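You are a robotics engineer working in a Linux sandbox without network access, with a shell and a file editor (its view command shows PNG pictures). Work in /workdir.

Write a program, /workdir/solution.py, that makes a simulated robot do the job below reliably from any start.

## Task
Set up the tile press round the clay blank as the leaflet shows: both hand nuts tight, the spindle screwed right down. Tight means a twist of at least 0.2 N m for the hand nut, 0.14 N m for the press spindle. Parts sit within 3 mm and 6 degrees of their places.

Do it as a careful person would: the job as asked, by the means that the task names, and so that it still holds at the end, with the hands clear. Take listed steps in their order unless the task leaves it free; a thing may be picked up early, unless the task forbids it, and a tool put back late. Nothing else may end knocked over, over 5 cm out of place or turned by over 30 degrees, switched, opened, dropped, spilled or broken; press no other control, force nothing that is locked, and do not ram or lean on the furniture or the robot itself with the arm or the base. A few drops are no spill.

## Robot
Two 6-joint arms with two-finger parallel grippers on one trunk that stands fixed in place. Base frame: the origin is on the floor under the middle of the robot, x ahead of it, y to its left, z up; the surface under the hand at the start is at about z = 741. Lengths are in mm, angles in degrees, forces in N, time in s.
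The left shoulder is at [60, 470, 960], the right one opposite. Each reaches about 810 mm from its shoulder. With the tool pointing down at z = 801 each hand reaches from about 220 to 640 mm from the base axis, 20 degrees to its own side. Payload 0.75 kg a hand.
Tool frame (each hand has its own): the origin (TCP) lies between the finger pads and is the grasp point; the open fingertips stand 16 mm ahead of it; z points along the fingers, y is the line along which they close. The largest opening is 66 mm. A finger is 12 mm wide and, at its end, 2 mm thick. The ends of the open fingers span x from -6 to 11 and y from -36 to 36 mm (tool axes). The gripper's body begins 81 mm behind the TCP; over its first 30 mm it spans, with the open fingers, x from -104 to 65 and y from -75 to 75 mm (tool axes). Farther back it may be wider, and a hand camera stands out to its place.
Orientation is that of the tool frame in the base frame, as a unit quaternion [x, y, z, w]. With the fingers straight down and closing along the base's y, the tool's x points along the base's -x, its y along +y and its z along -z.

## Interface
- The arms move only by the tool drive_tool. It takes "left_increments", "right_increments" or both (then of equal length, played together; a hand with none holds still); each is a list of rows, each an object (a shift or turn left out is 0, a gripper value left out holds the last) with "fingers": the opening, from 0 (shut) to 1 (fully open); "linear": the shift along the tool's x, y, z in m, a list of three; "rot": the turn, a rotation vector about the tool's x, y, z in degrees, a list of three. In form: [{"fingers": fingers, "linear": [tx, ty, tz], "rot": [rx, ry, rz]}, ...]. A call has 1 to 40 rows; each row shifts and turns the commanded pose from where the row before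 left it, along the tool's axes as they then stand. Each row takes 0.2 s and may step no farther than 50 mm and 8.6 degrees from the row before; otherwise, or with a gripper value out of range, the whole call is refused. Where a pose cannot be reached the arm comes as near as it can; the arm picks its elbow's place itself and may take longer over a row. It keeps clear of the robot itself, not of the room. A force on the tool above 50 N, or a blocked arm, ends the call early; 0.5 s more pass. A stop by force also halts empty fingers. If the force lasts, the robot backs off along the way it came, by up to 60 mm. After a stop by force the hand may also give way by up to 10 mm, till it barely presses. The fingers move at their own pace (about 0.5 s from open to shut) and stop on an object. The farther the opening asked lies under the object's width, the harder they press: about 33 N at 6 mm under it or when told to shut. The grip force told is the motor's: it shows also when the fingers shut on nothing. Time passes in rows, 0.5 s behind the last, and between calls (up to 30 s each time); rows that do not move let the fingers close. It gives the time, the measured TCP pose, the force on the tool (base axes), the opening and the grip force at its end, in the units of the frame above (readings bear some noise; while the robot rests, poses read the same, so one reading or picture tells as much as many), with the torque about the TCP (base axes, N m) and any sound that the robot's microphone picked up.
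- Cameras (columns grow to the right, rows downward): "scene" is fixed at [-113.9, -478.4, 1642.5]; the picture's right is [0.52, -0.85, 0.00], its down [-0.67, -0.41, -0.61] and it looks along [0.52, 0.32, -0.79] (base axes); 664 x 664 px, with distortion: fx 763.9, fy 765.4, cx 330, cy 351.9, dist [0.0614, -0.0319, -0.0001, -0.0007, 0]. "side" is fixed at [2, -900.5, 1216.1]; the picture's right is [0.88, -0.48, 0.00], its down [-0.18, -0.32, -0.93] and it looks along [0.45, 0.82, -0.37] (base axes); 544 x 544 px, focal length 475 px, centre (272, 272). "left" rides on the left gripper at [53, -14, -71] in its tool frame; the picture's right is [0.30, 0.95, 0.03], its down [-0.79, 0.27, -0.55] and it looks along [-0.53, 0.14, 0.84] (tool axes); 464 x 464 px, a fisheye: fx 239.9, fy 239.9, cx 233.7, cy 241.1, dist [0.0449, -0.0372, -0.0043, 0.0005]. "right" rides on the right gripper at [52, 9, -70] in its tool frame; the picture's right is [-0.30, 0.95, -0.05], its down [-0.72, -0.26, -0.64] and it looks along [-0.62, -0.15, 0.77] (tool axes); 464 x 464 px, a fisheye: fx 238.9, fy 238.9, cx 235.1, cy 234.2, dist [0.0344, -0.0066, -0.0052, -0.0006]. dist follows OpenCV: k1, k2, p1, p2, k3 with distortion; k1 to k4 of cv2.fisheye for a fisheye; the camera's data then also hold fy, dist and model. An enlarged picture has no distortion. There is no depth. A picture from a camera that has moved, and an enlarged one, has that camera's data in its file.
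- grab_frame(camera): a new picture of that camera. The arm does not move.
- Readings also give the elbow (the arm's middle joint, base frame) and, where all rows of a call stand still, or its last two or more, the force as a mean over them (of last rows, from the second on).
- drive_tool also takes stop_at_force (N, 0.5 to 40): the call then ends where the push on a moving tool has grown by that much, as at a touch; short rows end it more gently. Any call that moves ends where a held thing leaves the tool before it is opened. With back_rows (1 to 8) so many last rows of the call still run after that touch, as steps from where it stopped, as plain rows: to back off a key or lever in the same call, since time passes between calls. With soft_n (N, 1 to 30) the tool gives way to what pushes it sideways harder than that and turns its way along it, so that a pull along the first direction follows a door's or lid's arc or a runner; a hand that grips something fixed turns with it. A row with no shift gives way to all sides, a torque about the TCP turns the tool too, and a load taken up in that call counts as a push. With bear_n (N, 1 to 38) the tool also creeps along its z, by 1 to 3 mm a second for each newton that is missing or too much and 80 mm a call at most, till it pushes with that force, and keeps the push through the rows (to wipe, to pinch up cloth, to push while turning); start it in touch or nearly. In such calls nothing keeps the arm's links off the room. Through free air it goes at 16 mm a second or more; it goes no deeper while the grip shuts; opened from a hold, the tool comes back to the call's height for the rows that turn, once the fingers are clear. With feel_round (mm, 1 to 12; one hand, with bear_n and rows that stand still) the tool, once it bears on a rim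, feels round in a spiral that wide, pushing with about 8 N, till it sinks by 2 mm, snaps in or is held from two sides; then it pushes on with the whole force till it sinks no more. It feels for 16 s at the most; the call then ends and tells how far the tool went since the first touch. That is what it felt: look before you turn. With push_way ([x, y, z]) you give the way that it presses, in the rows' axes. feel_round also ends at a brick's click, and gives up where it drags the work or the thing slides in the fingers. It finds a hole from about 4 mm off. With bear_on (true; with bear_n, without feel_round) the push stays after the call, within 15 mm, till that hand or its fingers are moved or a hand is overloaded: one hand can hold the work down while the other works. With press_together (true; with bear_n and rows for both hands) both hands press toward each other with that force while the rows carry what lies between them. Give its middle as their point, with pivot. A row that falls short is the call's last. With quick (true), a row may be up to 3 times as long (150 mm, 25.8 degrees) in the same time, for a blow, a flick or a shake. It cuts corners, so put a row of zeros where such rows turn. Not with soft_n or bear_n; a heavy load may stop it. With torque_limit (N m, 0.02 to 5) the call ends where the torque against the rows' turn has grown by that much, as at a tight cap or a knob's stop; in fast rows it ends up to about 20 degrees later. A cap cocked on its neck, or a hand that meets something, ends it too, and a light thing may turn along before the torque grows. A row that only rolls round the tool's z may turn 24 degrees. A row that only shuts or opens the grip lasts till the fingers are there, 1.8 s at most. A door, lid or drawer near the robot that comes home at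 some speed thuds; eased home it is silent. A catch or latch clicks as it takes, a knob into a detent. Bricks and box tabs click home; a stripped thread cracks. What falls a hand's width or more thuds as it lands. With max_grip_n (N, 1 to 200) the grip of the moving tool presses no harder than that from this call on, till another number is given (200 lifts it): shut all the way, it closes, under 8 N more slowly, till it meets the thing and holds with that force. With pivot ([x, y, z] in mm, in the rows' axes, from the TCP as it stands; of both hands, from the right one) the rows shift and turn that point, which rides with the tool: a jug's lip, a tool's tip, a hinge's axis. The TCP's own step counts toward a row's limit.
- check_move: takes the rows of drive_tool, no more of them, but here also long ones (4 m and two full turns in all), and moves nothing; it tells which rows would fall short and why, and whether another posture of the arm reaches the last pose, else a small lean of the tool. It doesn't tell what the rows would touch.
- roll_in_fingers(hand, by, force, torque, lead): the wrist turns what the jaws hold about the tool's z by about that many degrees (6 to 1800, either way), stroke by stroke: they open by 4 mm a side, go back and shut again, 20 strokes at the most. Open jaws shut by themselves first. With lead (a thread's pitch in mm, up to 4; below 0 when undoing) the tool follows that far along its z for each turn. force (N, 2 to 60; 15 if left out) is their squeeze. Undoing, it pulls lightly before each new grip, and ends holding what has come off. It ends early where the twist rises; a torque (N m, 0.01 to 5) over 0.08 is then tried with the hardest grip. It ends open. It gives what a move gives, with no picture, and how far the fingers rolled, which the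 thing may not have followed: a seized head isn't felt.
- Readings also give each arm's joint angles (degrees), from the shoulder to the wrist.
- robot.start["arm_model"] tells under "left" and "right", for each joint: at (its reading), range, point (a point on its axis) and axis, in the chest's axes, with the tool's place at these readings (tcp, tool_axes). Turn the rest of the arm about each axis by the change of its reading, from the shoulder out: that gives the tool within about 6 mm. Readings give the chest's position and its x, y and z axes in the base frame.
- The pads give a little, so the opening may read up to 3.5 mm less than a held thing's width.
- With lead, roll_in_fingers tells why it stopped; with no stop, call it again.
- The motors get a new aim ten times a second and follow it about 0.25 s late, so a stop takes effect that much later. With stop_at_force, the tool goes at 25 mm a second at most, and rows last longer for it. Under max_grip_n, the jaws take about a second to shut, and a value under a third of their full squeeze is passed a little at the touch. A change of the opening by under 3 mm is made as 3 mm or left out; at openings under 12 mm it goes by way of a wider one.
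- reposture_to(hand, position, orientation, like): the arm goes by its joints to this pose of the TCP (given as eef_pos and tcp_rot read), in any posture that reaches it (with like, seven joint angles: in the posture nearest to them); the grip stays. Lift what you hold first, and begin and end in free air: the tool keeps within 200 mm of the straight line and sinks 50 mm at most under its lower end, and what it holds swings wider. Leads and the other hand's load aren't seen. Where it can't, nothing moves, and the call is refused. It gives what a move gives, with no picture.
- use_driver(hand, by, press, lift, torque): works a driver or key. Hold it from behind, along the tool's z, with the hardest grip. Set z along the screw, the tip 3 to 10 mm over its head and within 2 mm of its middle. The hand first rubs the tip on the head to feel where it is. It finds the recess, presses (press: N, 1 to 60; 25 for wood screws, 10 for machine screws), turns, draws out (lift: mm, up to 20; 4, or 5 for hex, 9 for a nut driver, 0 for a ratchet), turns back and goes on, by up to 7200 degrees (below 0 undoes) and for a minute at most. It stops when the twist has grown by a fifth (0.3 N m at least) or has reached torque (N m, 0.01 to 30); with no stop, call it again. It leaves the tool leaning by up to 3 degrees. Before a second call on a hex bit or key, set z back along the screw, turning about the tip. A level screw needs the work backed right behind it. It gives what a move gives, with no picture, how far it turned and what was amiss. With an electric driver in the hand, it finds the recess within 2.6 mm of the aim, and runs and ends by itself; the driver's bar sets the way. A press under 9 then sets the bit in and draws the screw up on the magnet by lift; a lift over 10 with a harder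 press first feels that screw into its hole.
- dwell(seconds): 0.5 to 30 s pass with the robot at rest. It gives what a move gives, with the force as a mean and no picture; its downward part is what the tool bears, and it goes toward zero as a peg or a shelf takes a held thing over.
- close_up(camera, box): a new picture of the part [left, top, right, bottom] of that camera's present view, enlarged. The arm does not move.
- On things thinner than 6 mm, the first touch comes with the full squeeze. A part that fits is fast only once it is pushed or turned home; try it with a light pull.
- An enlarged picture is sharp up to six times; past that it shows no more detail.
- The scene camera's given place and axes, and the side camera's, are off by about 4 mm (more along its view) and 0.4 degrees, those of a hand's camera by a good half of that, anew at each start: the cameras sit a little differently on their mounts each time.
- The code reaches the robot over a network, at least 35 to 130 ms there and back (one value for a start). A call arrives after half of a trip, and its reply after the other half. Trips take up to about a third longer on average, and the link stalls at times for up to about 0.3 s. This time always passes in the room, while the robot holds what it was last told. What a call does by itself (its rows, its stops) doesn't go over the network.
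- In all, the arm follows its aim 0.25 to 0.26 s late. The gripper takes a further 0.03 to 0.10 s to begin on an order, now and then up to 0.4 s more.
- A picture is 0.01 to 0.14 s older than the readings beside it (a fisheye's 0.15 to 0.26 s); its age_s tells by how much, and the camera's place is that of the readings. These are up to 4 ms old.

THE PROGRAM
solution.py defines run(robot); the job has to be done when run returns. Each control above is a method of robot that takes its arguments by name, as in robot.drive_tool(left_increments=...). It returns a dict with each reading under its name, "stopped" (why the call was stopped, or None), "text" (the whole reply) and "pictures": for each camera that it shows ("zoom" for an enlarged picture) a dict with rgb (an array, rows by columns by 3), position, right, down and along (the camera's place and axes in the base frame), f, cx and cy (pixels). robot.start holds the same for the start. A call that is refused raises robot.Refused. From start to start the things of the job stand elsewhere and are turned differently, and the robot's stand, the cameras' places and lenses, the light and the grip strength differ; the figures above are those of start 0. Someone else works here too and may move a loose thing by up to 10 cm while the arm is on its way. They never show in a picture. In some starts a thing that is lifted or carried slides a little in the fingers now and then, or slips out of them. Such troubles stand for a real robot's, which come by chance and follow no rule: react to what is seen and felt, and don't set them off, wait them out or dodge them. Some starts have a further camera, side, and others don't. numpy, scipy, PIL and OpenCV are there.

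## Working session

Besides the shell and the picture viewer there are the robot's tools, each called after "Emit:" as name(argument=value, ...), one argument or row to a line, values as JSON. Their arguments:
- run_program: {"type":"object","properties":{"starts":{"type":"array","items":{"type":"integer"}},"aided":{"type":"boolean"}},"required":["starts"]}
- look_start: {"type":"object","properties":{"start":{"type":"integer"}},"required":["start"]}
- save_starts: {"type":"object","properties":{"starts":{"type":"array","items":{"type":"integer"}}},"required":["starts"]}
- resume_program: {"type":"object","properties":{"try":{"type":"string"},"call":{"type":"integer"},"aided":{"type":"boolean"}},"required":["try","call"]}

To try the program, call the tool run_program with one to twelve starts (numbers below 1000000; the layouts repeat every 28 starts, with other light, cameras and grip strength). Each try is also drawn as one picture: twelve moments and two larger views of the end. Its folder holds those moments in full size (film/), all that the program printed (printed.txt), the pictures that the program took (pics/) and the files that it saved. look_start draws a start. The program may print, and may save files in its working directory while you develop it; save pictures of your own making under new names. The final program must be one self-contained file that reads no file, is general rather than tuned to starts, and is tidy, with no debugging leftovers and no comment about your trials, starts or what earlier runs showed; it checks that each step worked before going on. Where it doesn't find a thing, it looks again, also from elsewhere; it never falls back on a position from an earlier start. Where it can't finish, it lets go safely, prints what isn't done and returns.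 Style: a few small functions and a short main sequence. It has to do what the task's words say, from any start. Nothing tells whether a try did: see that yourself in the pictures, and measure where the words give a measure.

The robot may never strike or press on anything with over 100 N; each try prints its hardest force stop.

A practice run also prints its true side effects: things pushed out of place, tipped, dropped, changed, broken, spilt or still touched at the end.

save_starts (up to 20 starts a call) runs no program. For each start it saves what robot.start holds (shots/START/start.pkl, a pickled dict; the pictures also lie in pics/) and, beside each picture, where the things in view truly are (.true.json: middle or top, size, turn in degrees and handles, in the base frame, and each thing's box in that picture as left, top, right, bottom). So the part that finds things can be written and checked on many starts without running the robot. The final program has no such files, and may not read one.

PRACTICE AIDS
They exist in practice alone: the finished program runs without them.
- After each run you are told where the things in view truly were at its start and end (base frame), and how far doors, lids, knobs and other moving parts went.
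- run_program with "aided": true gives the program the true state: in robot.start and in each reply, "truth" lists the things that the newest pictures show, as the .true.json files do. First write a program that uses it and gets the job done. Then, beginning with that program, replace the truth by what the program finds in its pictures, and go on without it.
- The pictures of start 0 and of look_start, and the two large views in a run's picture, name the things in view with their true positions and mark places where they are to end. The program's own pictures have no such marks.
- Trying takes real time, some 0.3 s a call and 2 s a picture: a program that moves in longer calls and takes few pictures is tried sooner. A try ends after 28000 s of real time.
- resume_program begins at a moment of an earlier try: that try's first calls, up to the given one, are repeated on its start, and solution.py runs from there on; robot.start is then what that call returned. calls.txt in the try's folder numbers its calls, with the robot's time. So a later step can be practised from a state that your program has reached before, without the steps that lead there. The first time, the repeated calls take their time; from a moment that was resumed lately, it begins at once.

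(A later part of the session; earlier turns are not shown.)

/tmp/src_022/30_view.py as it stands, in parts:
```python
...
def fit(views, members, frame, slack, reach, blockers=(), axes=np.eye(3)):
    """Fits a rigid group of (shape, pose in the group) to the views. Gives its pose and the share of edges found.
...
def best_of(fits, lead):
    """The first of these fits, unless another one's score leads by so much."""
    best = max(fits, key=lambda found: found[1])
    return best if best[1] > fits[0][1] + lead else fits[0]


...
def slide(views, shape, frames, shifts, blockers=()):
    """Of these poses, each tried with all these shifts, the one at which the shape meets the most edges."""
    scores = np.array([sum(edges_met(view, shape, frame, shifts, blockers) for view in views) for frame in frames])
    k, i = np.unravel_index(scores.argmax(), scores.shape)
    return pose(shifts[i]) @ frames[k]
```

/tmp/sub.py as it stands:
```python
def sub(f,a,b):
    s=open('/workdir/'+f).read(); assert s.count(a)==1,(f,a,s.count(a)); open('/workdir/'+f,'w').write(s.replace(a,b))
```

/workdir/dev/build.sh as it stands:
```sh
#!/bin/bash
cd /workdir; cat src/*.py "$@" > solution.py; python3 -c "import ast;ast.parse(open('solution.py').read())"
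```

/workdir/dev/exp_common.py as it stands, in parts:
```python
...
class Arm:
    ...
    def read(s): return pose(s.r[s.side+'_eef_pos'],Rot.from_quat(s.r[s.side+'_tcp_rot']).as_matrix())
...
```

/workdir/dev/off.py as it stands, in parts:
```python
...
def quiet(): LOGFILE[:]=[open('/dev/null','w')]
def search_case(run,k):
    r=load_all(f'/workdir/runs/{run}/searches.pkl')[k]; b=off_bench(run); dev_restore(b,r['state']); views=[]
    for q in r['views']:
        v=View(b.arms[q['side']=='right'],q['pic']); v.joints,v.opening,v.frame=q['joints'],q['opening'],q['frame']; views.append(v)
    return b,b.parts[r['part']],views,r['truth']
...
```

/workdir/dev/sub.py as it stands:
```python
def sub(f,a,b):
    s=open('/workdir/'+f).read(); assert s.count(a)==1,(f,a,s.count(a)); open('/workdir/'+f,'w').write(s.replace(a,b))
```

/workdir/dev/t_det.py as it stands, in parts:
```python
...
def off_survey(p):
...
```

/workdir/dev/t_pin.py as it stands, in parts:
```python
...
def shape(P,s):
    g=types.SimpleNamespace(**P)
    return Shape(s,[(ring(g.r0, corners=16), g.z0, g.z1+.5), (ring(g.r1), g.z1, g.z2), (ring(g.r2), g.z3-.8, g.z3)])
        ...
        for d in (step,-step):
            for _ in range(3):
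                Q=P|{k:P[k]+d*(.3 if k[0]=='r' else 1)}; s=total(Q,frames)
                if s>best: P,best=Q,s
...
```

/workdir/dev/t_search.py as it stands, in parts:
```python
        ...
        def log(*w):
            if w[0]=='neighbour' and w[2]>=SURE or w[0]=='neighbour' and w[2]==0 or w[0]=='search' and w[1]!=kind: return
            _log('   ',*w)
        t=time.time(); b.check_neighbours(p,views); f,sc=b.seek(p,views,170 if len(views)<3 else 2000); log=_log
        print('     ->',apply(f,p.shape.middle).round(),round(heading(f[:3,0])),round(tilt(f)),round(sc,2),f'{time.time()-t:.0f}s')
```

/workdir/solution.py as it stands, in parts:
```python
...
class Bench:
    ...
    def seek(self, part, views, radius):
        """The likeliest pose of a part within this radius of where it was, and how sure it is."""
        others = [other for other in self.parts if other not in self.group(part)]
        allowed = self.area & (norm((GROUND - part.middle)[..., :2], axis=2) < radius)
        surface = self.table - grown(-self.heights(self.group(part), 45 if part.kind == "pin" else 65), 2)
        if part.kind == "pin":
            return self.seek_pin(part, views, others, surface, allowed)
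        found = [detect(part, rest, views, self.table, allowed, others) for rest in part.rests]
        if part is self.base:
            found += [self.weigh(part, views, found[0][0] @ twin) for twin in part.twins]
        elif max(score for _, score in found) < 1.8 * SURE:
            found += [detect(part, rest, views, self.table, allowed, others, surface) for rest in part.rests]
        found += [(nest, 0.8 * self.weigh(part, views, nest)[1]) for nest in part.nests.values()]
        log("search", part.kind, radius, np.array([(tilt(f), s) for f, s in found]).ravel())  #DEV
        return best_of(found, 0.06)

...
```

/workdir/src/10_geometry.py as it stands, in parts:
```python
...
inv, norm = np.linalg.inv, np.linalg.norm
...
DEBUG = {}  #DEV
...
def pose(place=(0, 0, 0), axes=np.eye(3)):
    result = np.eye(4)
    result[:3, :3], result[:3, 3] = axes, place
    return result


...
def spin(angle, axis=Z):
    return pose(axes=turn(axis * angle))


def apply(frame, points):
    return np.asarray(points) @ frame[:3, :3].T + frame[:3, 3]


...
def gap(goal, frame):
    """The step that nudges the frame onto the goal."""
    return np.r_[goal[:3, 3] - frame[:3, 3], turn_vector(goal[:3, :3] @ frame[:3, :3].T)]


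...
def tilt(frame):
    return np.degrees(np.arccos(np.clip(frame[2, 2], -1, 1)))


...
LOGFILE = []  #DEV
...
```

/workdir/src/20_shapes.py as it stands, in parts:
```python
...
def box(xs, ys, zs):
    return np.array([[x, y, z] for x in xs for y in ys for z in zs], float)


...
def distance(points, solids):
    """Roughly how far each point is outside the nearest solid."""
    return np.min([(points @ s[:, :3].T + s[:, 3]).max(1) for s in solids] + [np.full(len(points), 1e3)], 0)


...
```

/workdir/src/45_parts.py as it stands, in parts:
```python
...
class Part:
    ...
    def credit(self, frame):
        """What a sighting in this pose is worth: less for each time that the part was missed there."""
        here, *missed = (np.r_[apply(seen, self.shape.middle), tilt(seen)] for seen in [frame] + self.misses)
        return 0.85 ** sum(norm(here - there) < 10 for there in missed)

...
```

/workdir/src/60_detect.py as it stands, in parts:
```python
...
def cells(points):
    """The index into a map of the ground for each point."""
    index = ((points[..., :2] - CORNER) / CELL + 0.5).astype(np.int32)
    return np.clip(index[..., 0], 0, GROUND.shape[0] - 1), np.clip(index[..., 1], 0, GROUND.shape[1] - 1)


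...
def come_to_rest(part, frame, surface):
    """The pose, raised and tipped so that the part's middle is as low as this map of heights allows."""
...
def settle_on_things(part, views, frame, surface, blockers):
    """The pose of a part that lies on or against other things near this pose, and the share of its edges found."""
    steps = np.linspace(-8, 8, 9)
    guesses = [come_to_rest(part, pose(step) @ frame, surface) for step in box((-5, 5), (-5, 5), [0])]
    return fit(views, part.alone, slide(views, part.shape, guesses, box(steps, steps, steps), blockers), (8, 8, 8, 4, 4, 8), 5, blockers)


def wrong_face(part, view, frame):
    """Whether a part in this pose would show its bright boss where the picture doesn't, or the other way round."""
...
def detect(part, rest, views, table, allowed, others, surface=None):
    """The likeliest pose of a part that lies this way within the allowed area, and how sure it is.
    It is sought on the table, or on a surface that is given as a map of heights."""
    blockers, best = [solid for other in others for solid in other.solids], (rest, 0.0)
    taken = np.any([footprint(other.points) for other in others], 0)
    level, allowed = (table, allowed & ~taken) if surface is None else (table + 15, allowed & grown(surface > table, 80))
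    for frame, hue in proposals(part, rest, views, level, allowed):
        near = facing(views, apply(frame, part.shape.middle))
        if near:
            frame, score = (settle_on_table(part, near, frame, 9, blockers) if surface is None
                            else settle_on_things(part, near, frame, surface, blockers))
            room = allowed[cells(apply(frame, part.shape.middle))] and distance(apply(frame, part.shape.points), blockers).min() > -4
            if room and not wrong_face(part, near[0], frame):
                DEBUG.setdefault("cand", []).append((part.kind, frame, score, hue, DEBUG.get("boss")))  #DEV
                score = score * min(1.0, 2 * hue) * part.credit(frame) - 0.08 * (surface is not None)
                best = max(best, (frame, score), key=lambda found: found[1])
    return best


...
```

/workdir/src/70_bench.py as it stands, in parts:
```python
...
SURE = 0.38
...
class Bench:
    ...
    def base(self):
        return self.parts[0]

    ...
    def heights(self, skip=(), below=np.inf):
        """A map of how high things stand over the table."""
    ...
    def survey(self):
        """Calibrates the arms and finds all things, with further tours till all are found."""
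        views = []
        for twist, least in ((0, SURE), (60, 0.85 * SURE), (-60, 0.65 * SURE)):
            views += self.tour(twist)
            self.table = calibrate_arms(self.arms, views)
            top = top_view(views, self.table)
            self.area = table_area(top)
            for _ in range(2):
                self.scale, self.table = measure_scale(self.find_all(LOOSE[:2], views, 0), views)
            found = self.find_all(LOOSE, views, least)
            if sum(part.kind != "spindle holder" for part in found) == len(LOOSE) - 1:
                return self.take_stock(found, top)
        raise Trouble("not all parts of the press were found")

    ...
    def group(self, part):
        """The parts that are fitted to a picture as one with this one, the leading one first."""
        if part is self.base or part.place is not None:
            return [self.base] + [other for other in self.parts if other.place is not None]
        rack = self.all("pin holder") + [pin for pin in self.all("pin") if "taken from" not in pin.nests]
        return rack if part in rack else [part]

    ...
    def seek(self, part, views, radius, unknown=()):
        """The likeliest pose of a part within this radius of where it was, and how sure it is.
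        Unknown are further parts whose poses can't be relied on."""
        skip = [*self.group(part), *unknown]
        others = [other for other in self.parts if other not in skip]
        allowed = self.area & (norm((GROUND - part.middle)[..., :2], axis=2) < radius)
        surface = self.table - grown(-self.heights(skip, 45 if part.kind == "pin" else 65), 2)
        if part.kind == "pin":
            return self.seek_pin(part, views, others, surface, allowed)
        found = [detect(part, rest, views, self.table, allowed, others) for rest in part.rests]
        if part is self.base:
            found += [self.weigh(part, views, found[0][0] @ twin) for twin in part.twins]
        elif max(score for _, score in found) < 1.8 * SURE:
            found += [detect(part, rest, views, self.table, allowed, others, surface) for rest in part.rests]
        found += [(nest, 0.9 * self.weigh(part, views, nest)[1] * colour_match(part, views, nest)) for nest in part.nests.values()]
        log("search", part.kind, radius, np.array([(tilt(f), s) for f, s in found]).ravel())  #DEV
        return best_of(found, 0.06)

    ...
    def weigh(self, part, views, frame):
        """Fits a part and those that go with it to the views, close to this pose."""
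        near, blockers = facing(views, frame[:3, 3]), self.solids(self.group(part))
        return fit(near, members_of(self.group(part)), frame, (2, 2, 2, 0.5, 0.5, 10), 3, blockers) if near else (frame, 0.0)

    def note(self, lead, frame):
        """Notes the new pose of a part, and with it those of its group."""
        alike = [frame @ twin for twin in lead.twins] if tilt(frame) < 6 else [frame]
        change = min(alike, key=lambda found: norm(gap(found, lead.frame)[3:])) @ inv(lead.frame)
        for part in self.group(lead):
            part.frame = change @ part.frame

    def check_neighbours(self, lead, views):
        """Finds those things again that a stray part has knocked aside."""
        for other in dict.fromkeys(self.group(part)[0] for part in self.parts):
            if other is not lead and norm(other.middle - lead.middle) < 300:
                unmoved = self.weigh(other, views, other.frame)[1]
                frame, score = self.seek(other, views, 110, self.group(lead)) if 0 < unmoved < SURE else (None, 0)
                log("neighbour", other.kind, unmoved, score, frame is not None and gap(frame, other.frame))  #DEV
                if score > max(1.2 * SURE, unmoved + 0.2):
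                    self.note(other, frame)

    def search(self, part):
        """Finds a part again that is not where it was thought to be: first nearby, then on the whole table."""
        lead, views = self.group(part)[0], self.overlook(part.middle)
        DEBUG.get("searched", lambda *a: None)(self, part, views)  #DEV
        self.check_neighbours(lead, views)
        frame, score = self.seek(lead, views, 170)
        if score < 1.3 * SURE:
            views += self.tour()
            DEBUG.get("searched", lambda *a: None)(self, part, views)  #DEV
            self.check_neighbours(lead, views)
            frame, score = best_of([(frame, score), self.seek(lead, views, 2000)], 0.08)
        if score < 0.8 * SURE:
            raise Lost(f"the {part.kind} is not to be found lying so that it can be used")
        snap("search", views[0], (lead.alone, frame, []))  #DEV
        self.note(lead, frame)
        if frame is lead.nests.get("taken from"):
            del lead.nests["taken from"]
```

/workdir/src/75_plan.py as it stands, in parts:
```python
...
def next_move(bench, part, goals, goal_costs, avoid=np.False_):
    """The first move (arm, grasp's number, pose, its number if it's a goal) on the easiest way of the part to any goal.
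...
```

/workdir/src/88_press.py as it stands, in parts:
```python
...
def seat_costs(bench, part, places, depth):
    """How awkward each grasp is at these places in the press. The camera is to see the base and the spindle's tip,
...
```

```bash
cd /workdir && cat > /tmp/p.py <<'E'
exec(open('dev/sub.py').read())
sub('src/60_detect.py','''    steps = np.linspace(-8, 8, 9)
    guesses = [come_to_rest(part, pose(step) @ frame, surface) for step in box((-5, 5), (-5, 5), [0])]
    return fit(views, part.alone, slide(views, part.shape, guesses, box(steps, steps, steps), blockers), (8, 8, 8, 4, 4, 8), 5, blockers)
''','''    shifts, fits = box(*[range(-8, 9, 2)] * 2, (-5, 0, 5)), []
    for step in box((-5, 5), (-5, 5), [0]):
        guess = slide(views, part.shape, [come_to_rest(part, pose(step) @ frame, surface)], shifts, blockers)
        fits.append(fit(views, part.alone, guess, (8, 8, 8, 4, 4, 8), 5, blockers))
    return max(fits, key=lambda found: found[1] * part.credit(found[0]))
''')
sub('src/60_detect.py','- 0.08 * (surface is not None)','- 0.05 * (surface is not None)')
sub('src/70_bench.py','''        skip = [*self.group(part), *unknown]
        others = [other for other in self.parts if other not in skip]
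''','''        others = [other for other in self.parts if other not in [*self.group(part), *unknown]]
''')
sub('src/70_bench.py','self.heights(skip, 45','self.heights(self.group(part), 45')
sub('src/70_bench.py','''        """Finds those things again that a stray part has knocked aside."""
        for other in dict.fromkeys(self.group(part)[0] for part in self.parts):
            if other is not lead and norm(other.middle - lead.middle) < 300:
                unmoved = self.weigh(other, views, other.frame)[1]
                frame, score = self.seek(other, views, 110, self.group(lead)) if 0 < unmoved < SURE else (None, 0)
                log("neighbour", other.kind, unmoved, score, frame is not None and gap(frame, other.frame))  #DEV
                if score > max(1.2 * SURE, unmoved + 0.2):
                    self.note(other, frame)
''','''        """Finds those things again that a stray part has knocked aside. Gives those that remain in doubt."""
        doubtful = []
        for other in dict.fromkeys(self.group(part)[0] for part in self.parts):
            unmoved = self.weigh(other, views, other.frame)[1]
            if other is not lead and norm(other.middle - lead.middle) < 300 and 0 < unmoved < SURE:
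                frame, score = self.seek(other, views, 110, self.group(lead))
                log("neighbour", other.kind, unmoved, score, gap(frame, other.frame))  #DEV
                if score > max(1.2 * SURE, unmoved + 0.2):
                    self.note(other, frame)
                elif other is not self.base:
                    doubtful.append(other)
        return doubtful
''')
sub('src/70_bench.py','''        self.check_neighbours(lead, views)
        frame, score = self.seek(lead, views, 170)
''','''        frame, score = self.seek(lead, views, 170, self.check_neighbours(lead, views))
''')
sub('src/70_bench.py','''            self.check_neighbours(lead, views)
            frame, score = best_of([(frame, score), self.seek(lead, views, 2000)], 0.08)
''','''            frame, score = best_of([(frame, score), self.seek(lead, views, 2000, self.check_neighbours(lead, views))], 0.08)
''')
sub('dev/t_search.py','b.check_neighbours(p,views); f,sc=b.seek(p,views,170 if len(views)<3 else 2000)','f,sc=b.seek(p,views,170 if len(views)<3 else 2000,b.check_neighbours(p,views))')
E
python3 /tmp/p.py
python3 dev/t_search.py die,mould,clay,crossbar,punch 029_start28 029_start31 029_start33 029_start44 > /tmp/a.txt 2>&1 & python3 dev/t_search.py punch,nut,pin 028_ > /tmp/b.txt 2>&1; wait; cat /tmp/a.txt /tmp/b.txt | grep -v "   search" | cut -c1-150 | awk '/^==/{printf "\n%s",$0;next}{gsub(/^ +/," ");printf "%s",$0}'
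cat > /tmp/q.py <<'E'
exec(open('/workdir/dev/off.py').read())
for run,k in (('029_start28',7),('029_start35',9),('029_start44',8)):
    b,p,views,truth=search_case(run,k); quiet(); f,sc=b.seek(p,views,2000); LOGFILE[:]=[]
    for yaw in (0,45,90,135):
        p.frame=f@spin(yaw)
        places=pose(b.scale*Z*84.6)@np.array(p.twins)
        try:
            a,g,fr,goal=next_move(b,p,b.base.frame@places,seat_costs(b,p,places,b.scale*30.4)); print('   ',yaw,round(tilt(fr)))
        except Trouble as t: print(t)
E
python3 /tmp/q.py
```

```text
== 029_start28 2 die 2 [([451.0, -107.0, 758.0], 119.0, 15)] -> [ 448. -105.  760.] 119 14 0.56 3s
== 029_start28 3 mould 2 [([459.0, -121.0, 760.0], 19.0, 25)] -> [ 456. -119.  761.] 19 24 0.72 3s
== 029_start28 4 clay 2 [([471.0, -350.0, 746.0], 125.0, 0)] -> [ 468. -348.  750.] 36 0 0.64 5s
== 029_start28 5 crossbar 2 [([339.0, -73.0, 750.0], -119.0, 0)] -> [336. -72. 752.] 61 0 0.87 1s
== 029_start31 2 die 2 [([402.0, 47.0, 742.0], 34.0, 0)] -> [401.  48. 739.] 34 0 0.63 3s
== 029_start31 3 die 2 [([413.0, 36.0, 742.0], 29.0, 0)] -> [412.  37. 739.] 29 0 0.65 3s
== 029_start31 4 mould 2 [([388.0, -82.0, 756.0], -178.0, 27)] neighbour crossbar 0.14 0.87 [  -3.42   31.02    0.8    -0.17   -0.07 -162.51] -> [389. -82. 752.] 4 23 0.48 3s
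== 029_start31 5 mould 16 [([388.0, -82.0, 756.0], -178.0, 27)] neighbour crossbar 0.17 0.9 [  -3.8    31.35   -0.28   -0.37   -0.01 -162.53] -> [390. -79. 745.] 7 0 0.45 8s
== 029_start33 0 die 2 [([559.0, 337.0, 737.0], -71.0, 0)] -> [556. 343. 734.] 109 0 0.64 3s
== 029_start33 2 die 2 [([518.0, 334.0, 750.0], -81.0, 16)] -> [516. 340. 746.] 99 16 0.65 3s
== 029_start33 3 mould 2 [([408.0, 237.0, 740.0], 155.0, 0)] -> [406. 242. 738.] 156 0 0.72 1s
== 029_start33 4 clay 2 [([440.0, 269.0, 736.0], -154.0, 180)] -> [438. 274. 733.] 26 0 0.76 2s
== 029_start33 5 crossbar 2 [([325.0, 261.0, 740.0], 51.0, 0)] neighbour pin holder 0.29 0.28 [-36.64  32.76   0.66  -0.02   0.02 -29.5 ] -> [0. 0. 9.] 0 0 0.0 4s
== 029_start33 6 crossbar 16 [([325.0, 261.0, 740.0], 51.0, 0)] neighbour pin holder 0.22 0.28 [-37.01  31.89  -0.1    0.03  -0.05 -29.7 ] -> [323. 264. 738.] 52 0 0.89 7s
== 029_start44 2 die 2 [([486.0, -112.0, 758.0], 33.0, 15)] -> [ 488. -113.  759.] 32 15 0.47 3s
== 029_start44 3 die 16 [([486.0, -112.0, 758.0], 33.0, 15)] -> [ 488. -113.  759.] 33 15 0.51 6s
== 029_start44 4 mould 2 [([466.0, -103.0, 759.0], 140.0, 26)] -> [ 468. -103.  759.] 140 27 0.68 3s
== 029_start44 5 clay 2 [([437.0, 9.0, 751.0], -109.0, 155)] -> [436.   7. 756.] 73 13 0.6 5s
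== 029_start44 6 crossbar 2 [([489.0, 44.0, 747.0], -91.0, 0)] neighbour pin holder 0.31 0.72 [-5.34  1.11  0.61  0.1   0.01  3.15] -> [491.  44. 749.] 89 0 0.84 2s
== 028_start14 1 pin 2 [([292.0, 75.0, 765.0], 19.0, 0), ([271.0, 41.0, 765.0], -179.0, 0)] -> [277.  38. 767.] 59 0 0.42 3s
== 028_start14 2 pin 16 [([292.0, 75.0, 765.0], 19.0, 0), ([271.0, 41.0, 765.0], -179.0, 0)] -> [277.  38. 767.] 59 0 0.61 10s
== 028_start14 3 pin 2 [([344.0, -6.0, 763.0], -25.0, 90), ([388.0, 6.0, 768.0], 163.0, 0)] -> [349.  -7. 764.] -126 90 0.88 2s
== 028_start14 4 punch 2 [([375.0, -35.0, 797.0], -18.0, 0)] -> [380. -37. 797.] 72 2 0.69 9s
== 028_start14 5 nut 2 [] -> [389. -74. 800.] 165 90 0.41 6s
== 028_start14 6 nut 16 [] -> [ 203. -196.  746.] -176 180 0.82 7s
== 028_start14 7 nut 2 [([396.0, 37.0, 857.0], -52.0, 0), ([260.0, -282.0, 745.0], -152.0, 0)] -> [ 262. -283.  744.] 6 0 0.75 3s
== 028_start16 2 pin 2 [([396.0, 24.0, 765.0], -57.0, 0), ([389.0, -23.0, 780.0], 176.0, 0)] -> [384. -35. 778.] 0 0 0.37 2s
== 028_start16 3 pin 16 [([396.0, 24.0, 765.0], -57.0, 0), ([389.0, -23.0, 780.0], 176.0, 0)] -> [384. -35. 779.] 0 0 0.36 9s
== 028_start27 0 pin 2 [([324.0, 218.0, 776.0], -112.0, 0), ([339.0, 182.0, 776.0], -175.0, 0)] -> [334. 183. 775.] 113 0 0.62 2s
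== 028_start27 1 pin 2 [([502.0, 236.0, 774.0], 90.0, 90), ([471.0, 173.0, 779.0], -164.0, 0)] -> [498. 238. 773.] -126 90 0.52 2s
== 028_start27 2 punch 2 [([596.0, 112.0, 762.0], -52.0, 0)] -> [593. 113. 760.] 39 0 0.79 4s
== 028_start27 3 nut 2 [([310.0, -55.0, 756.0], -7.0, 0), ([345.0, -11.0, 756.0], 41.0, 0)] -> [341. -11. 755.] 19 0 0.8 3s
== 028_start27 4 nut 2 [([431.0, 59.0, 756.0], -49.0, 180), ([453.0, 141.0, 865.0], -3.0, 0)] -> [464.  90. 758.] 41 40 0.47 5s
== 028_start27 5 nut 16 [([431.0, 59.0, 756.0], -49.0, 180), ([453.0, 141.0, 865.0], -3.0, 0)] -> [427.  60. 756.] -158 180 0.8 6s
== 028_start3 2 pin 2 [([291.0, 85.0, 762.0], -90.0, 0), ([373.0, -111.0, 739.0], -19.0, 90)] -> [ 378. -110.  738.] 18 90 0.64 2s
== 028_start3 3 pin 2 [([361.0, -233.0, 760.0], 132.0, 90), ([417.0, -165.0, 765.0], -158.0, 180)] -> [ 364. -230.  760.] 70 90 0.96 2s
== 028_start3 4 pin 2 [([361.0, -233.0, 760.0], 132.0, 90), ([417.0, -165.0, 765.0], -158.0, 180)] -> [ 363. -230.  760.] -50 90 1.05 2s
== 028_start5 1 pin 2 [([280.0, 278.0, 758.0], -81.0, 0), ([347.0, 188.0, 735.0], -129.0, 90)] -> [348. 195. 732.] 141 90 0.39 2s
== 028_start5 2 pin 16 [([280.0, 278.0, 758.0], -81.0, 0), ([347.0, 188.0, 735.0], -129.0, 90)] -> [349. 194. 732.] 127 90 0.59 9s
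== 028_start6 2 pin 2 [([365.0, 255.0, 763.0], -101.0, 0), ([394.0, 99.0, 766.0], -60.0, 0)] -> [388.  99. 765.] 41 0 0.79 2s
== 028_start6 3 pin 2 [([395.0, 194.0, 741.0], 8.0, 90), ([394.0, 99.0, 766.0], -60.0, 0)] -> [389. 189. 740.] -151 90 0.57 2s
== 028_start6 4 pin 2 [([395.0, 194.0, 741.0], 8.0, 90), ([394.0, 99.0, 766.0], -60.0, 0)] -> [388. 189. 740.] 180 90 0.57 2s
== 028_start6 7 punch 2 [([573.0, -30.0, 750.0], 37.0, 0)] -> [568. -29. 747.] 37 0 0.77 4s
== 028_start6 8 nut 2 [([361.0, -8.0, 745.0], 106.0, 0), ([228.0, -179.0, 745.0], -40.0, 0)] -> [354.  -8. 743.] -5 0 0.76 3s
== 028_start6 9 nut 2 [([366.0, 78.0, 849.0], -116.0, 0), ([313.0, 18.0, 745.0], 158.0, 0)] -> [306.  17. 742.] 49 0 0.71 3s plan spindle 4.13 now 0.0 direct 1000.31 arm 0 via [500.   285.   818.38] lean 0.22 0.0 w 44.93
    0 180
 plan spindle 4.21 now 0.0 direct 1000.31 arm 0 via [320.   120.   818.38] lean 0.22 0.0 w 44.93
    45 180
 plan spindle 4.21 now 0.0 direct 1000.31 arm 0 via [335.    75.   818.38] lean 0.22 0.0 w 44.93
    90 180
 plan spindle 4.19 now 0.0 direct 1000.31 arm 0 via [290.   195.   818.38] lean 0.22 0.0 w 44.93
    135 180
 plan spindle 4.75 now 0.0 direct 1000.3 arm 1 via [ 455.   -240.    808.67] lean 0.12 0.0 w 46.82
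    0 180
 plan spindle 4.68 now 0.03 direct 1000.3 arm 1 via [320.    15.   808.67] lean 10.12 10.0 w 46.82
    45 180
 plan spindle 4.21 now 1.14 direct 1000.3 arm 1 via [374.54  -5.59 735.73] lean 54.94 52.0 w 10.73
    90 73
 plan spindle 4.17 now 1.14 direct 1000.3 arm 1 via [425.   -96.84 735.73] lean 55.04 52.0 w 10.73
    135 73
 plan spindle 5.17 now 0.0 direct 1000.31 arm 1 via [455.  -45.  817.1] lean 0.15 0.0 w 47.05
    0 180
 plan spindle 3.64 now 0.91 direct 1000.31 arm 1 via [ 413.82 -303.82  743.8 ] lean 54.88 52.0 w 47.05
    45 73
 plan spindle 5.21 now 0.6 direct 1000.31 arm 1 via [ 432.02 -330.    743.8 ] lean 44.97 62.0 w 47.05
    90 73
 plan spindle 5.22 now 0.0 direct 1000.31 arm 1 via [ 380.  -330.   817.1] lean 0.15 0.0 w 47.05
    135 180
```

```bash
cd /workdir && cat dev/t_det.py; ls runs/*/survey.pkl | wc -l; ls runs | awk -F_ '{print $1}' | uniq -c | tail -14; df -h /workdir | tail -1
```

```text
exec(open('/workdir/dev/off.py').read())
import io
NAME={'base':'press base','crossbar':'press crossbar','punch':'square punch','mould':'tile mould','clay':'clay blank','die':'flower die','spindle':'press spindle','nut':'hand nut','pin':'guide pin'}
def off_survey(p):
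    d=pickle.load(open(p,'rb')); b=off_bench(p.split('/')[-2]); V=[]
    for a,k in zip(b.arms,d['brackets']): a.bracket=k
    for q in d['views'][:14]:
        v=View(b.arms[q['side']=='right'],q['pic']); v.joints,v.opening=q['joints'],q['opening']; V.append(v)
    b.tour=lambda t=0:V if t==0 else 1/0; f=io.StringIO(); LOGFILE[:]=[f]
    try: b.survey()
    except ZeroDivisionError: print('MORE TOURS')
    return b,V,f.getvalue(),d['start']
if __name__=='__main__':
  ims=[]
  for p in [p for p in ALLSV if any(a in p for a in sys.argv[1:])]:
    t0=time.time(); b,V,txt,st=off_survey(p); T=st.get('truth') or things(startof(p)%28); o=''
    for P,l in zip(b.parts,txt.split('\n')[4:-1]):
        e=min([norm(P.middle[:2]-t['centre'][:2]) for t in T if t['name']==NAME.get(P.kind,P.kind)]+[999])
        o+=f" {P.kind[:3]}{l.split()[-1][1:]}{'' if e<12 else ' E%d'%e}{' T%d'%tilt(P.frame) if tilt(P.frame)>3 else ''}"
    print(startof(p),'s %.3f/%.3f dz %.1f'%(b.scale,T[0]['size'][0]/200,b.table-T[0]['foot_top_z'][0]),o,'t%d'%(time.time()-t0),flush=True)
    top=top_view(V,b.table); im=np.clip(np.exp(top@inv(np.array([[1/3,1,0],[1/3,-1,1],[1/3,0,-1]])))*200,0,255).astype(np.uint8)[...,::-1].copy(); im[~b.area,2]=255; im[b.clutter>0,0]=255
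    for P in b.parts: im[cells(P.shape.visible(P.frame,P.middle+Z*1e4)[0])]=(0,255,0)
    ims.append(im[::-1,::-1])
  mont(ims,f'/tmp/v/a{sys.argv[1]}.png',3,600)
70
      2 016
      1 017
      1 018
      1 019
      1 020
      1 021
      8 022
      1 023
      6 024
      8 025
      8 026
      8 027
      6 028
      7 029
/dev/vda        252G  7.2G   74G   9% /
```

```bash
cd /workdir && mkdir -p /tmp/v && sed -i "s/    print(startof(p),'s %.3f/    cb=[c[4] for c in DEBUG.get('cand',[]) if c[0]=='crossbar' and c[2]>.6][-1:]; DEBUG['cand']=[]; o+=str([(int(a),int(b)) for a,b in cb])\n    print(startof(p),'s %.3f/" dev/t_det.py && (python3 dev/t_det.py 022_ 024_ 025_ 029_ > /tmp/a.txt 2>&1 & python3 dev/t_det.py 026_ 027_ 028_ > /tmp/b.txt 2>&1; wait); cat /tmp/a.txt /tmp/b.txt | sed 's/ s [0-9./]* dz/ /' | cut -c1-200
```

```text
Still running in the background as job /tmp/bash_jobs.1000/b972cdec2bdc (pid 11016).
```

```bash
cd /workdir && cat /tmp/bash_jobs.1000/b972cdec2bdc/rc 2>/dev/null; wc -l /tmp/a.txt /tmp/b.txt; pgrep -af t_det
```

```text
  28 /tmp/a.txt
  22 /tmp/b.txt
  50 total
```

```bash
sleep 25; cat /tmp/a.txt /tmp/b.txt | sed 's/ s [0-9./]* dz/ /; s/ t[0-9]*\[/ [/' | cut -c1-150
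```

```text
0  3.0  bas.74 cro.9 pun.78 mou.79 pin.75 cla.75 spi.77 die.63 nut.79 nut.71 spi.5 T72[(95, 50)] t49
12  -0.4  bas.51 cro.89 pun.74 mou.7 pin.69 cla.75 spi.72 die.53 nut.77 nut.74 spi.69 T72[(141, 63)] t48
18  -1.0  bas.69 cro.89 pun.79 mou.75 pin.76 cla.78 spi.75 T90 die.51 nut.84 nut.82 spi.73 T73[(150, 72)] t49
2  -0.6  bas.72 cro.87 pun.8 mou.74 pin.83 cla.83 spi.79 die.38 nut.82 nut.77 spi.57 T72[(131, 54)] t49
26  -2.5  bas.65 cro.82 pun.76 mou.66 pin.65 cla.72 spi.81 T90 die.43 nut.77 nut.73 spi.62 T73[(75, 41)] t47
4  -1.0  bas.7 cro.71 pun.75 mou.68 pin.69 cla.78 spi.72 die.6 nut.79 nut.76 spi.55 T72[(107, 40)] t47
7  0.0  bas.73 cro.9 pun.76 mou.71 pin.76 cla.84 spi.69 die.54 nut.81 nut.71 spi.6 T73[(148, 65)] t48
9  -1.9  bas.7 cro.9 pun.75 mou.72 pin.72 cla.83 spi.81 T90 die.51 nut.81 nut.76 spi.66 T73[(153, 66)] t48
14  1.4  bas.76 cro.84 pun.78 mou.74 pin.76 cla.85 spi.81 die.66 nut.71 nut.6 spi.59 T73[(240, 65)] t50
22  2.7  bas.7 cro.87 pun.76 mou.8 pin.68 cla.77 spi.78 die.56 nut.8 nut.74 spi.55 T73[(217, 99)] t47
27  -0.1  bas.76 cro.87 pun.73 mou.75 pin.76 cla.78 spi.78 T90 die.43 nut.82 nut.81 spi.65 T73[(156, 65)] t46
4  -1.0  bas.7 cro.69 pun.76 mou.67 pin.68 cla.78 spi.72 die.6 nut.81 nut.76 spi.55 T72[(105, 41)] t48
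50  3.0  bas.76 cro.84 pun.76 mou.77 pin.61 cla.79 spi.76 die.48 nut.79 nut.74 spi.5 T73[(142, 62)] t49
55  0.3  bas.77 cro.88 pun.75 mou.77 pin.76 cla.79 spi.75 T90 die.49 nut.83 nut.78 spi.68 T73[(97, 57)] t49
1  -1.0  bas.72 cro.91 pun.71 mou.74 pin.67 cla.7 spi.69 die.52 nut.78 nut.75 spi.63 T73[(165, 72)] t48
10  -0.1  bas.5 cro.83 pun.62 mou.76 pin.65 cla.62 spi.65 T89 die.6 nut.74 nut.67 spi.59 T73[(119, 53)] t47
13  7.1  bas.44 cro.64 pun.53 mou.66 pin.64 cla.69 spi.63 E999 die.45 nut.77 nut.71 spi.43 E13 T73[(100, 73)] t49
21  -1.2  bas.68 cro.85 pun.71 mou.68 pin.75 cla.59 spi.55 E999 die.63 nut.74 nut.66 spi.59 T73[(132, 59)] t48
3  0.5  bas.73 cro.86 pun.81 mou.73 pin.72 cla.78 spi.7 die.47 nut.81 nut.66 spi.63 T73[(137, 71)] t49
5  -2.5  bas.72 cro.88 pun.81 mou.75 pin.63 cla.76 spi.75 T90 die.51 nut.82 nut.82 spi.57 T73[(142, 60)] t51
6  0.4  bas.76 cro.85 pun.66 mou.73 pin.79 cla.81 spi.69 die.51 nut.73 nut.66 spi.58 T73[(160, 71)] t55
8  -3.0  bas.69 cro.87 pun.8 mou.7 pin.66 cla.85 spi.83 die.57 nut.77 nut.72 spi.63 T73[(79, 41)] t52
28  3.4  bas.72 cro.88 pun.76 mou.7 pin.7 cla.78 spi.73 die.52 nut.72 nut.67 spi.52 T72[(103, 52)] t47
30  1.0  bas.71 cro.85 pun.74 mou.68 pin.79 cla.75 spi.75 die.38 nut.81 nut.74 spi.58 T72[(98, 43)] t45
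31  -0.6  bas.72 cro.91 pun.8 mou.8 pin.76 cla.54 spi.76 die.63 nut.8 nut.74 spi.62 T73[(169, 72)] t45
33  -1.0  bas.73 cro.89 pun.74 mou.74 pin.42 cla.79 spi.72 T90 die.65 nut.81 nut.79 spi.55 T73[(194, 71)] t44
35  -0.4  bas.72 cro.85 pun.7 mou.82 pin.78 cla.82 spi.71 die.59 nut.77 nut.74 spi.57 T73[(116, 50)] t43
37  -1.5  bas.67 cro.84 pun.71 mou.65 pin.7 cla.8 spi.75 T90 die.45 nut.76 nut.73 spi.6 T73[(140, 63)] t45
44  1.7  bas.72 cro.88 pun.7 mou.73 pin.76 cla.73 spi.73 die.45 nut.79 nut.75 spi.61 T73[(107, 49)] t44
11  1.3  bas.72 cro.87 pun.72 mou.75 pin.74 cla.75 spi.72 die.6 nut.76 nut.74 spi.67 T73[(102, 48)] t49
14  0.4  bas.77 cro.83 pun.76 mou.74 pin.78 cla.84 spi.82 die.65 nut.71 nut.59 spi.49 T73[(216, 57)] t50
15  -0.9  bas.72 cro.9 pun.74 mou.68 pin.77 cla.75 spi.76 T90 die.67 nut.81 nut.79 spi.51 T73[(107, 56)] t49
16  2.2  bas.7 cro.85 pun.66 mou.76 pin.74 cla.76 spi.7 die.56 nut.77 nut.67 spi.58 T73[(119, 50)] t50
17  0.6  bas.78 cro.93 pun.76 mou.8 pin.81 cla.79 spi.82 die.71 nut.78 nut.74 spi.69 T73[(108, 55)] t47
19  0.4  bas.74 cro.9 pun.76 mou.67 pin.74 cla.67 spi.7 E999 die.53 nut.79 nut.68 spi.55 T73[(137, 59)] t48
20  0.3  bas.74 cro.87 pun.73 mou.69 pin.75 cla.7 spi.79 die.63 nut.81 nut.8 spi.58 T73[(100, 49)] t47
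25  2.2  bas.65 cro.86 pun.67 mou.71 pin.64 cla.79 spi.72 die.57 nut.75 nut.7 spi.51 T73[(133, 58)] t48
14  0.9  bas.77 cro.85 pun.76 mou.75 pin.77 cla.86 spi.8 die.66 nut.73 nut.6 spi.6 T73[(226, 62)] t51
15  -0.2  bas.72 cro.91 pun.74 mou.79 pin.77 cla.75 spi.77 T90 die.68 nut.8 nut.78 spi.49 T73[(113, 65)] t48
16  0.3  bas.7 cro.85 pun.66 mou.75 pin.75 cla.77 spi.7 die.57 nut.76 nut.68 spi.6 T73[(116, 51)] t46
19  3.5  bas.71 cro.9 pun.75 mou.71 pin.73 cla.65 spi.7 E999 die.54 nut.79 nut.7 spi.55 T73[(137, 62)] t47
22  2.0  bas.73 cro.86 pun.73 mou.8 pin.63 cla.78 spi.78 die.56 nut.79 nut.74 spi.55 T73[(217, 103)] t49
23  0.3  bas.76 cro.84 pun.72 mou.76 pin.76 cla.72 spi.69 die.64 nut.74 nut.69 spi.59 T72[(187, 74)] t49
24  -2.7  bas.7 cro.87 pun.74 mou.74 pin.71 cla.75 spi.64 die.61 nut.77 nut.65 spi.57 T73[(159, 69)] t45
25  -2.7  bas.67 cro.86 pun.67 mou.71 pin.64 cla.79 spi.73 die.56 nut.77 nut.68 spi.5 T73[(131, 58)] t47
14  1.5  bas.76 cro.85 pun.78 mou.75 pin.77 cla.85 spi.81 die.66 nut.71 nut.62 spi.6 T73[(240, 64)] t50
16  -0.1  bas.69 cro.86 pun.66 mou.76 pin.74 cla.77 spi.71 die.56 nut.76 nut.67 spi.6 T73[(117, 50)] t45
27  -0.6  bas.74 cro.89 pun.72 mou.75 pin.75 cla.79 spi.79 T90 die.43 nut.82 nut.81 spi.67 T73[(156, 65)] t49
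3  -0.3  bas.73 cro.86 pun.79 mou.74 pin.74 cla.77 spi.69 die.47 nut.81 nut.66 spi.62 T73[(153, 78)] t52
5  -3.2  bas.72 cro.88 pun.81 mou.75 pin.6 cla.76 spi.76 T90 die.51 nut.83 nut.81 spi.57 T73[(138, 59)] t53
6  -0.7  bas.75 cro.85 pun.68 mou.71 pin.78 cla.81 spi.69 die.51 nut.79 nut.65 spi.6 T73[(160, 70)] t53
```

```bash
cd /workdir && grep -E "^(13|10|12) " /tmp/a.txt | cut -c1-40; head -20 runs/025_start13/log.txt | tr '\n' ';'; cat > /tmp/q.py <<'E'
__name__='x'
exec(open('/workdir/dev/t_det.py').read())
_ms=measure_scale
def measure_scale(parts,views):
    r=_ms(parts,views); print('scale',len(parts),r); return r
_ca=calibrate_arms
def calibrate_arms(a,v):
    r=_ca(a,v); print('table',r,len(DEBUG['miss']),np.median(abs(DEBUG['miss'])),[x.trim for x in a]); return r
for r in ('025_start13','025_start10','022_start12'):
    b,V,txt,st=off_survey(f'/workdir/runs/{r}/survey.pkl'); T=st['truth']; print(T[0]['size'][0]/200,T[0]['foot_top_z'][0],txt.replace('\n',';').replace('found',''))
E
python3 /tmp/q.py
```

```text
12 s 0.932/0.930 dz -0.4  bas.51 cro.89 
10 s 0.986/0.985 dz -0.1  bas.5 cro.83 p
13 s 0.958/0.965 dz 7.1  bas.44 cro.64 p
74 found base 0.4;74 found crossbar 0.52;74 found base 0.56;74 found crossbar 0.82;74 found base 0.51;74 found crossbar 0.82;74 found punch 0.69;74 found mould 0.66;74 found pin holder 0.65;74 found clay 0.7;74 found spindle holder 0.62;74 found die 0.54;74 found nut 0.8;74 found nut 0.77;74 found spindle 0.48;74 MARK survey;74 drags 6.08 [13, 13];74 plan crossbar 0.15 now 0.12 direct 0.15 arm 1 goal [ 425.   -180.    729.88] lean 10.06 10.0 w 30.87;109 locate crossbar 0.9 [-1.05 -0.16  0.62 -0.11  0.03  0.24];109    snap 1;table 741.5 1368 0.8664382918642282 [array([-0.52,  0.22, -0.64, -0.6 ,  0.03,  2.83, -0.02, -0.09,  0.54,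 -0.01, -0.27,  0.04]), array([ 0.12, -0.2 ,  0.56, -2.4 ,  1.78,  2.61,  0.02,  0.09, -0.54, -0.14, -0.18,  0.04])]
scale 1 (np.float64(0.96672), np.float64(737.6464955728759))
scale 1 (np.float64(0.9580195200000001), np.float64(737.0824208271833))
0.965 730.0   base 0.4;  crossbar 0.0;  base 0.41;  crossbar 0.0;  base 0.44;  crossbar 0.64;  punch 0.53;  mould 0.66;  pin holder 0.64;  clay 0.69;  spindle holder 0.63;  die 0.45;  nut 0.77;  nut 0.71;  spindle 0.43;
table 746.0 927 0.8946188702843472 [array([ 0.1 ,  0.11, -0.19, -0.12, -1.07,  1.12, -0.03,  0.29,  0.33, -0.08, -0.29,  0.02]), array([-0.64, -0.08,  0.23,  1.56, -1.46,  0.61,  0.03, -0.29, -0.33, -0.1 ,  0.06,  0.01])]
scale 2 (np.float64(0.9859200000000001), np.float64(746.0696575146587))
scale 2 (np.float64(0.9859200000000001), np.float64(745.880569023963))
0.985 746.0   base 0.51;  crossbar 0.79;  base 0.5;  crossbar 0.83;  base 0.5;  crossbar 0.83;  punch 0.62;  mould 0.76;  pin holder 0.65;  clay 0.62;  spindle holder 0.65;  die 0.6;  nut 0.74;  nut 0.67;  spindle 0.59;
table 755.0 1295 1.1213366335298618 [array([ 0.32, -0.27,  0.42, -0.94,  0.8 ,  1.82, -0.03,  1.65,  1.25,  0.09, -0.33,  0.03]), array([-0.87, -0.14, -0.15,  2.73,  1.26, -2.55,  0.03, -1.65, -1.25, -0.14, -0.2 , -0.04])]
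scale 2 (np.float64(0.9350400000000001), np.float64(748.5017195964152))
scale 2 (np.float64(0.9322348800000002), np.float64(744.5555503363748))
0.93 745.0   base 0.34;  crossbar 0.37;  base 0.58;  crossbar 0.89;  base 0.51;  crossbar 0.89;  punch 0.74;  mould 0.7;  pin holder 0.69;  clay 0.75;  spindle holder 0.72;  die 0.53;  nut 0.77;  nut 0.74;  spindle 0.69;
```

```bash
cd /workdir && cat > /tmp/p.py <<'E'
exec(open('dev/sub.py').read())
sub('src/60_detect.py','''            room = allowed[cells(apply(frame, part.shape.middle))] and distance(apply(frame, part.shape.points), blockers).min() > -4
            if room and not wrong_face(part, near[0], frame):
                DEBUG.setdefault("cand", []).append((part.kind, frame, score, hue, DEBUG.get("boss")))  #DEV
                score = score * min(1.0, 2 * hue) * part.credit(frame) - 0.05 * (surface is not None)
                best = max(best, (frame, score), key=lambda found: found[1])
''','''            if allowed[cells(apply(frame, part.shape.middle))] and distance(apply(frame, part.shape.points), blockers).min() > -4:
                score *= min(1.0, 2 * hue) * part.credit(frame) * (0.3 if wrong_face(part, near[0], frame) else 1)
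                DEBUG.setdefault("cand", []).append((part.kind, frame, score, hue, DEBUG.get("boss")))  #DEV
                best = max(best, (frame, score - 0.05 * (surface is not None)), key=lambda found: found[1])
''')
sub('src/70_bench.py','''            for _ in range(2):
                self.scale''','''            for _ in range(3):
                self.scale''')
E
python3 /tmp/p.py; sed -i "s/for r in ('025_start13','025_start10','022_start12')/for r in ('025_start13','022_start12','029_start30','029_start33')/; s/,\[x.trim for x in a\]/,[x.bracket[:3,3] for x in a]/" /tmp/q.py; python3 /tmp/q.py
```

```text
table 741.5 1368 0.8664382918642282 [array([ 58.67, -13.87, -71.25]), array([ 56.74,  11.4 , -73.89])]
scale 2 (np.float64(0.9648000000000001), np.float64(734.4366655944583))
scale 2 (np.float64(0.9648000000000001), np.float64(729.8760020909581))
scale 2 (np.float64(0.9638352000000002), np.float64(729.8956961751711))
0.965 730.0   base 0.4;  crossbar 0.15;  base 0.56;  crossbar 0.82;  base 0.51;  crossbar 0.82;  base 0.62;  crossbar 0.82;  punch 0.69;  mould 0.66;  pin holder 0.65;  clay 0.69;  spindle holder 0.62;  die 0.54;  nut 0.8;  nut 0.77;  spindle 0.42;
table 755.0 1295 1.1213366335298618 [array([ 52.19, -17.91, -71.69]), array([ 49.41,  19.22, -68.89])]
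scale 2 (np.float64(0.9350400000000001), np.float64(748.5017195964152))
scale 2 (np.float64(0.9322348800000002), np.float64(744.5555503363748))
scale 2 (np.float64(0.9322348800000002), np.float64(744.8177993577319))
0.93 745.0   base 0.34;  crossbar 0.37;  base 0.58;  crossbar 0.89;  base 0.51;  crossbar 0.89;  base 0.51;  crossbar 0.89;  punch 0.74;  mould 0.7;  pin holder 0.69;  clay 0.76;  spindle holder 0.72;  die 0.53;  nut 0.77;  nut 0.74;  spindle 0.7;
table 748.0 652 1.0529742170574008 [array([ 53.65, -17.46, -67.71]), array([ 53.87,  16.51, -68.41])]
scale 2 (np.float64(0.9849600000000002), np.float64(747.758391284091))
scale 2 (np.float64(0.9849600000000002), np.float64(747.9513869417441))
scale 2 (np.float64(0.9849600000000002), np.float64(747.9596042691271))
0.985 747.0   base 0.66;  crossbar 0.83;  base 0.71;  crossbar 0.85;  base 0.71;  crossbar 0.85;  base 0.71;  crossbar 0.85;  punch 0.74;  mould 0.68;  pin holder 0.79;  clay 0.75;  spindle holder 0.75;  die 0.38;  nut 0.81;  nut 0.73;  spindle 0.58;
table 730.0 1298 0.7027761074558567 [array([ 45.43, -16.48, -70.92]), array([ 57.71,  21.6 , -77.99])]
scale 2 (np.float64(0.9657600000000002), np.float64(729.7721032513781))
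scale 2 (np.float64(0.9657600000000002), np.float64(730.0207079332479))
scale 2 (np.float64(0.9657600000000002), np.float64(730.0230122210783))
0.965 731.0   base 0.72;  crossbar 0.89;  base 0.73;  crossbar 0.89;  base 0.73;  crossbar 0.89;  base 0.73;  crossbar 0.89;  punch 0.74;  mould 0.74;  pin holder 0.42;  clay 0.79;  spindle holder 0.72;  die 0.65;  nut 0.81;  nut 0.79;  spindle 0.54;
```

```bash
cd /workdir && dev/build.sh dev/hooks.py
```

```text
(no output)
```

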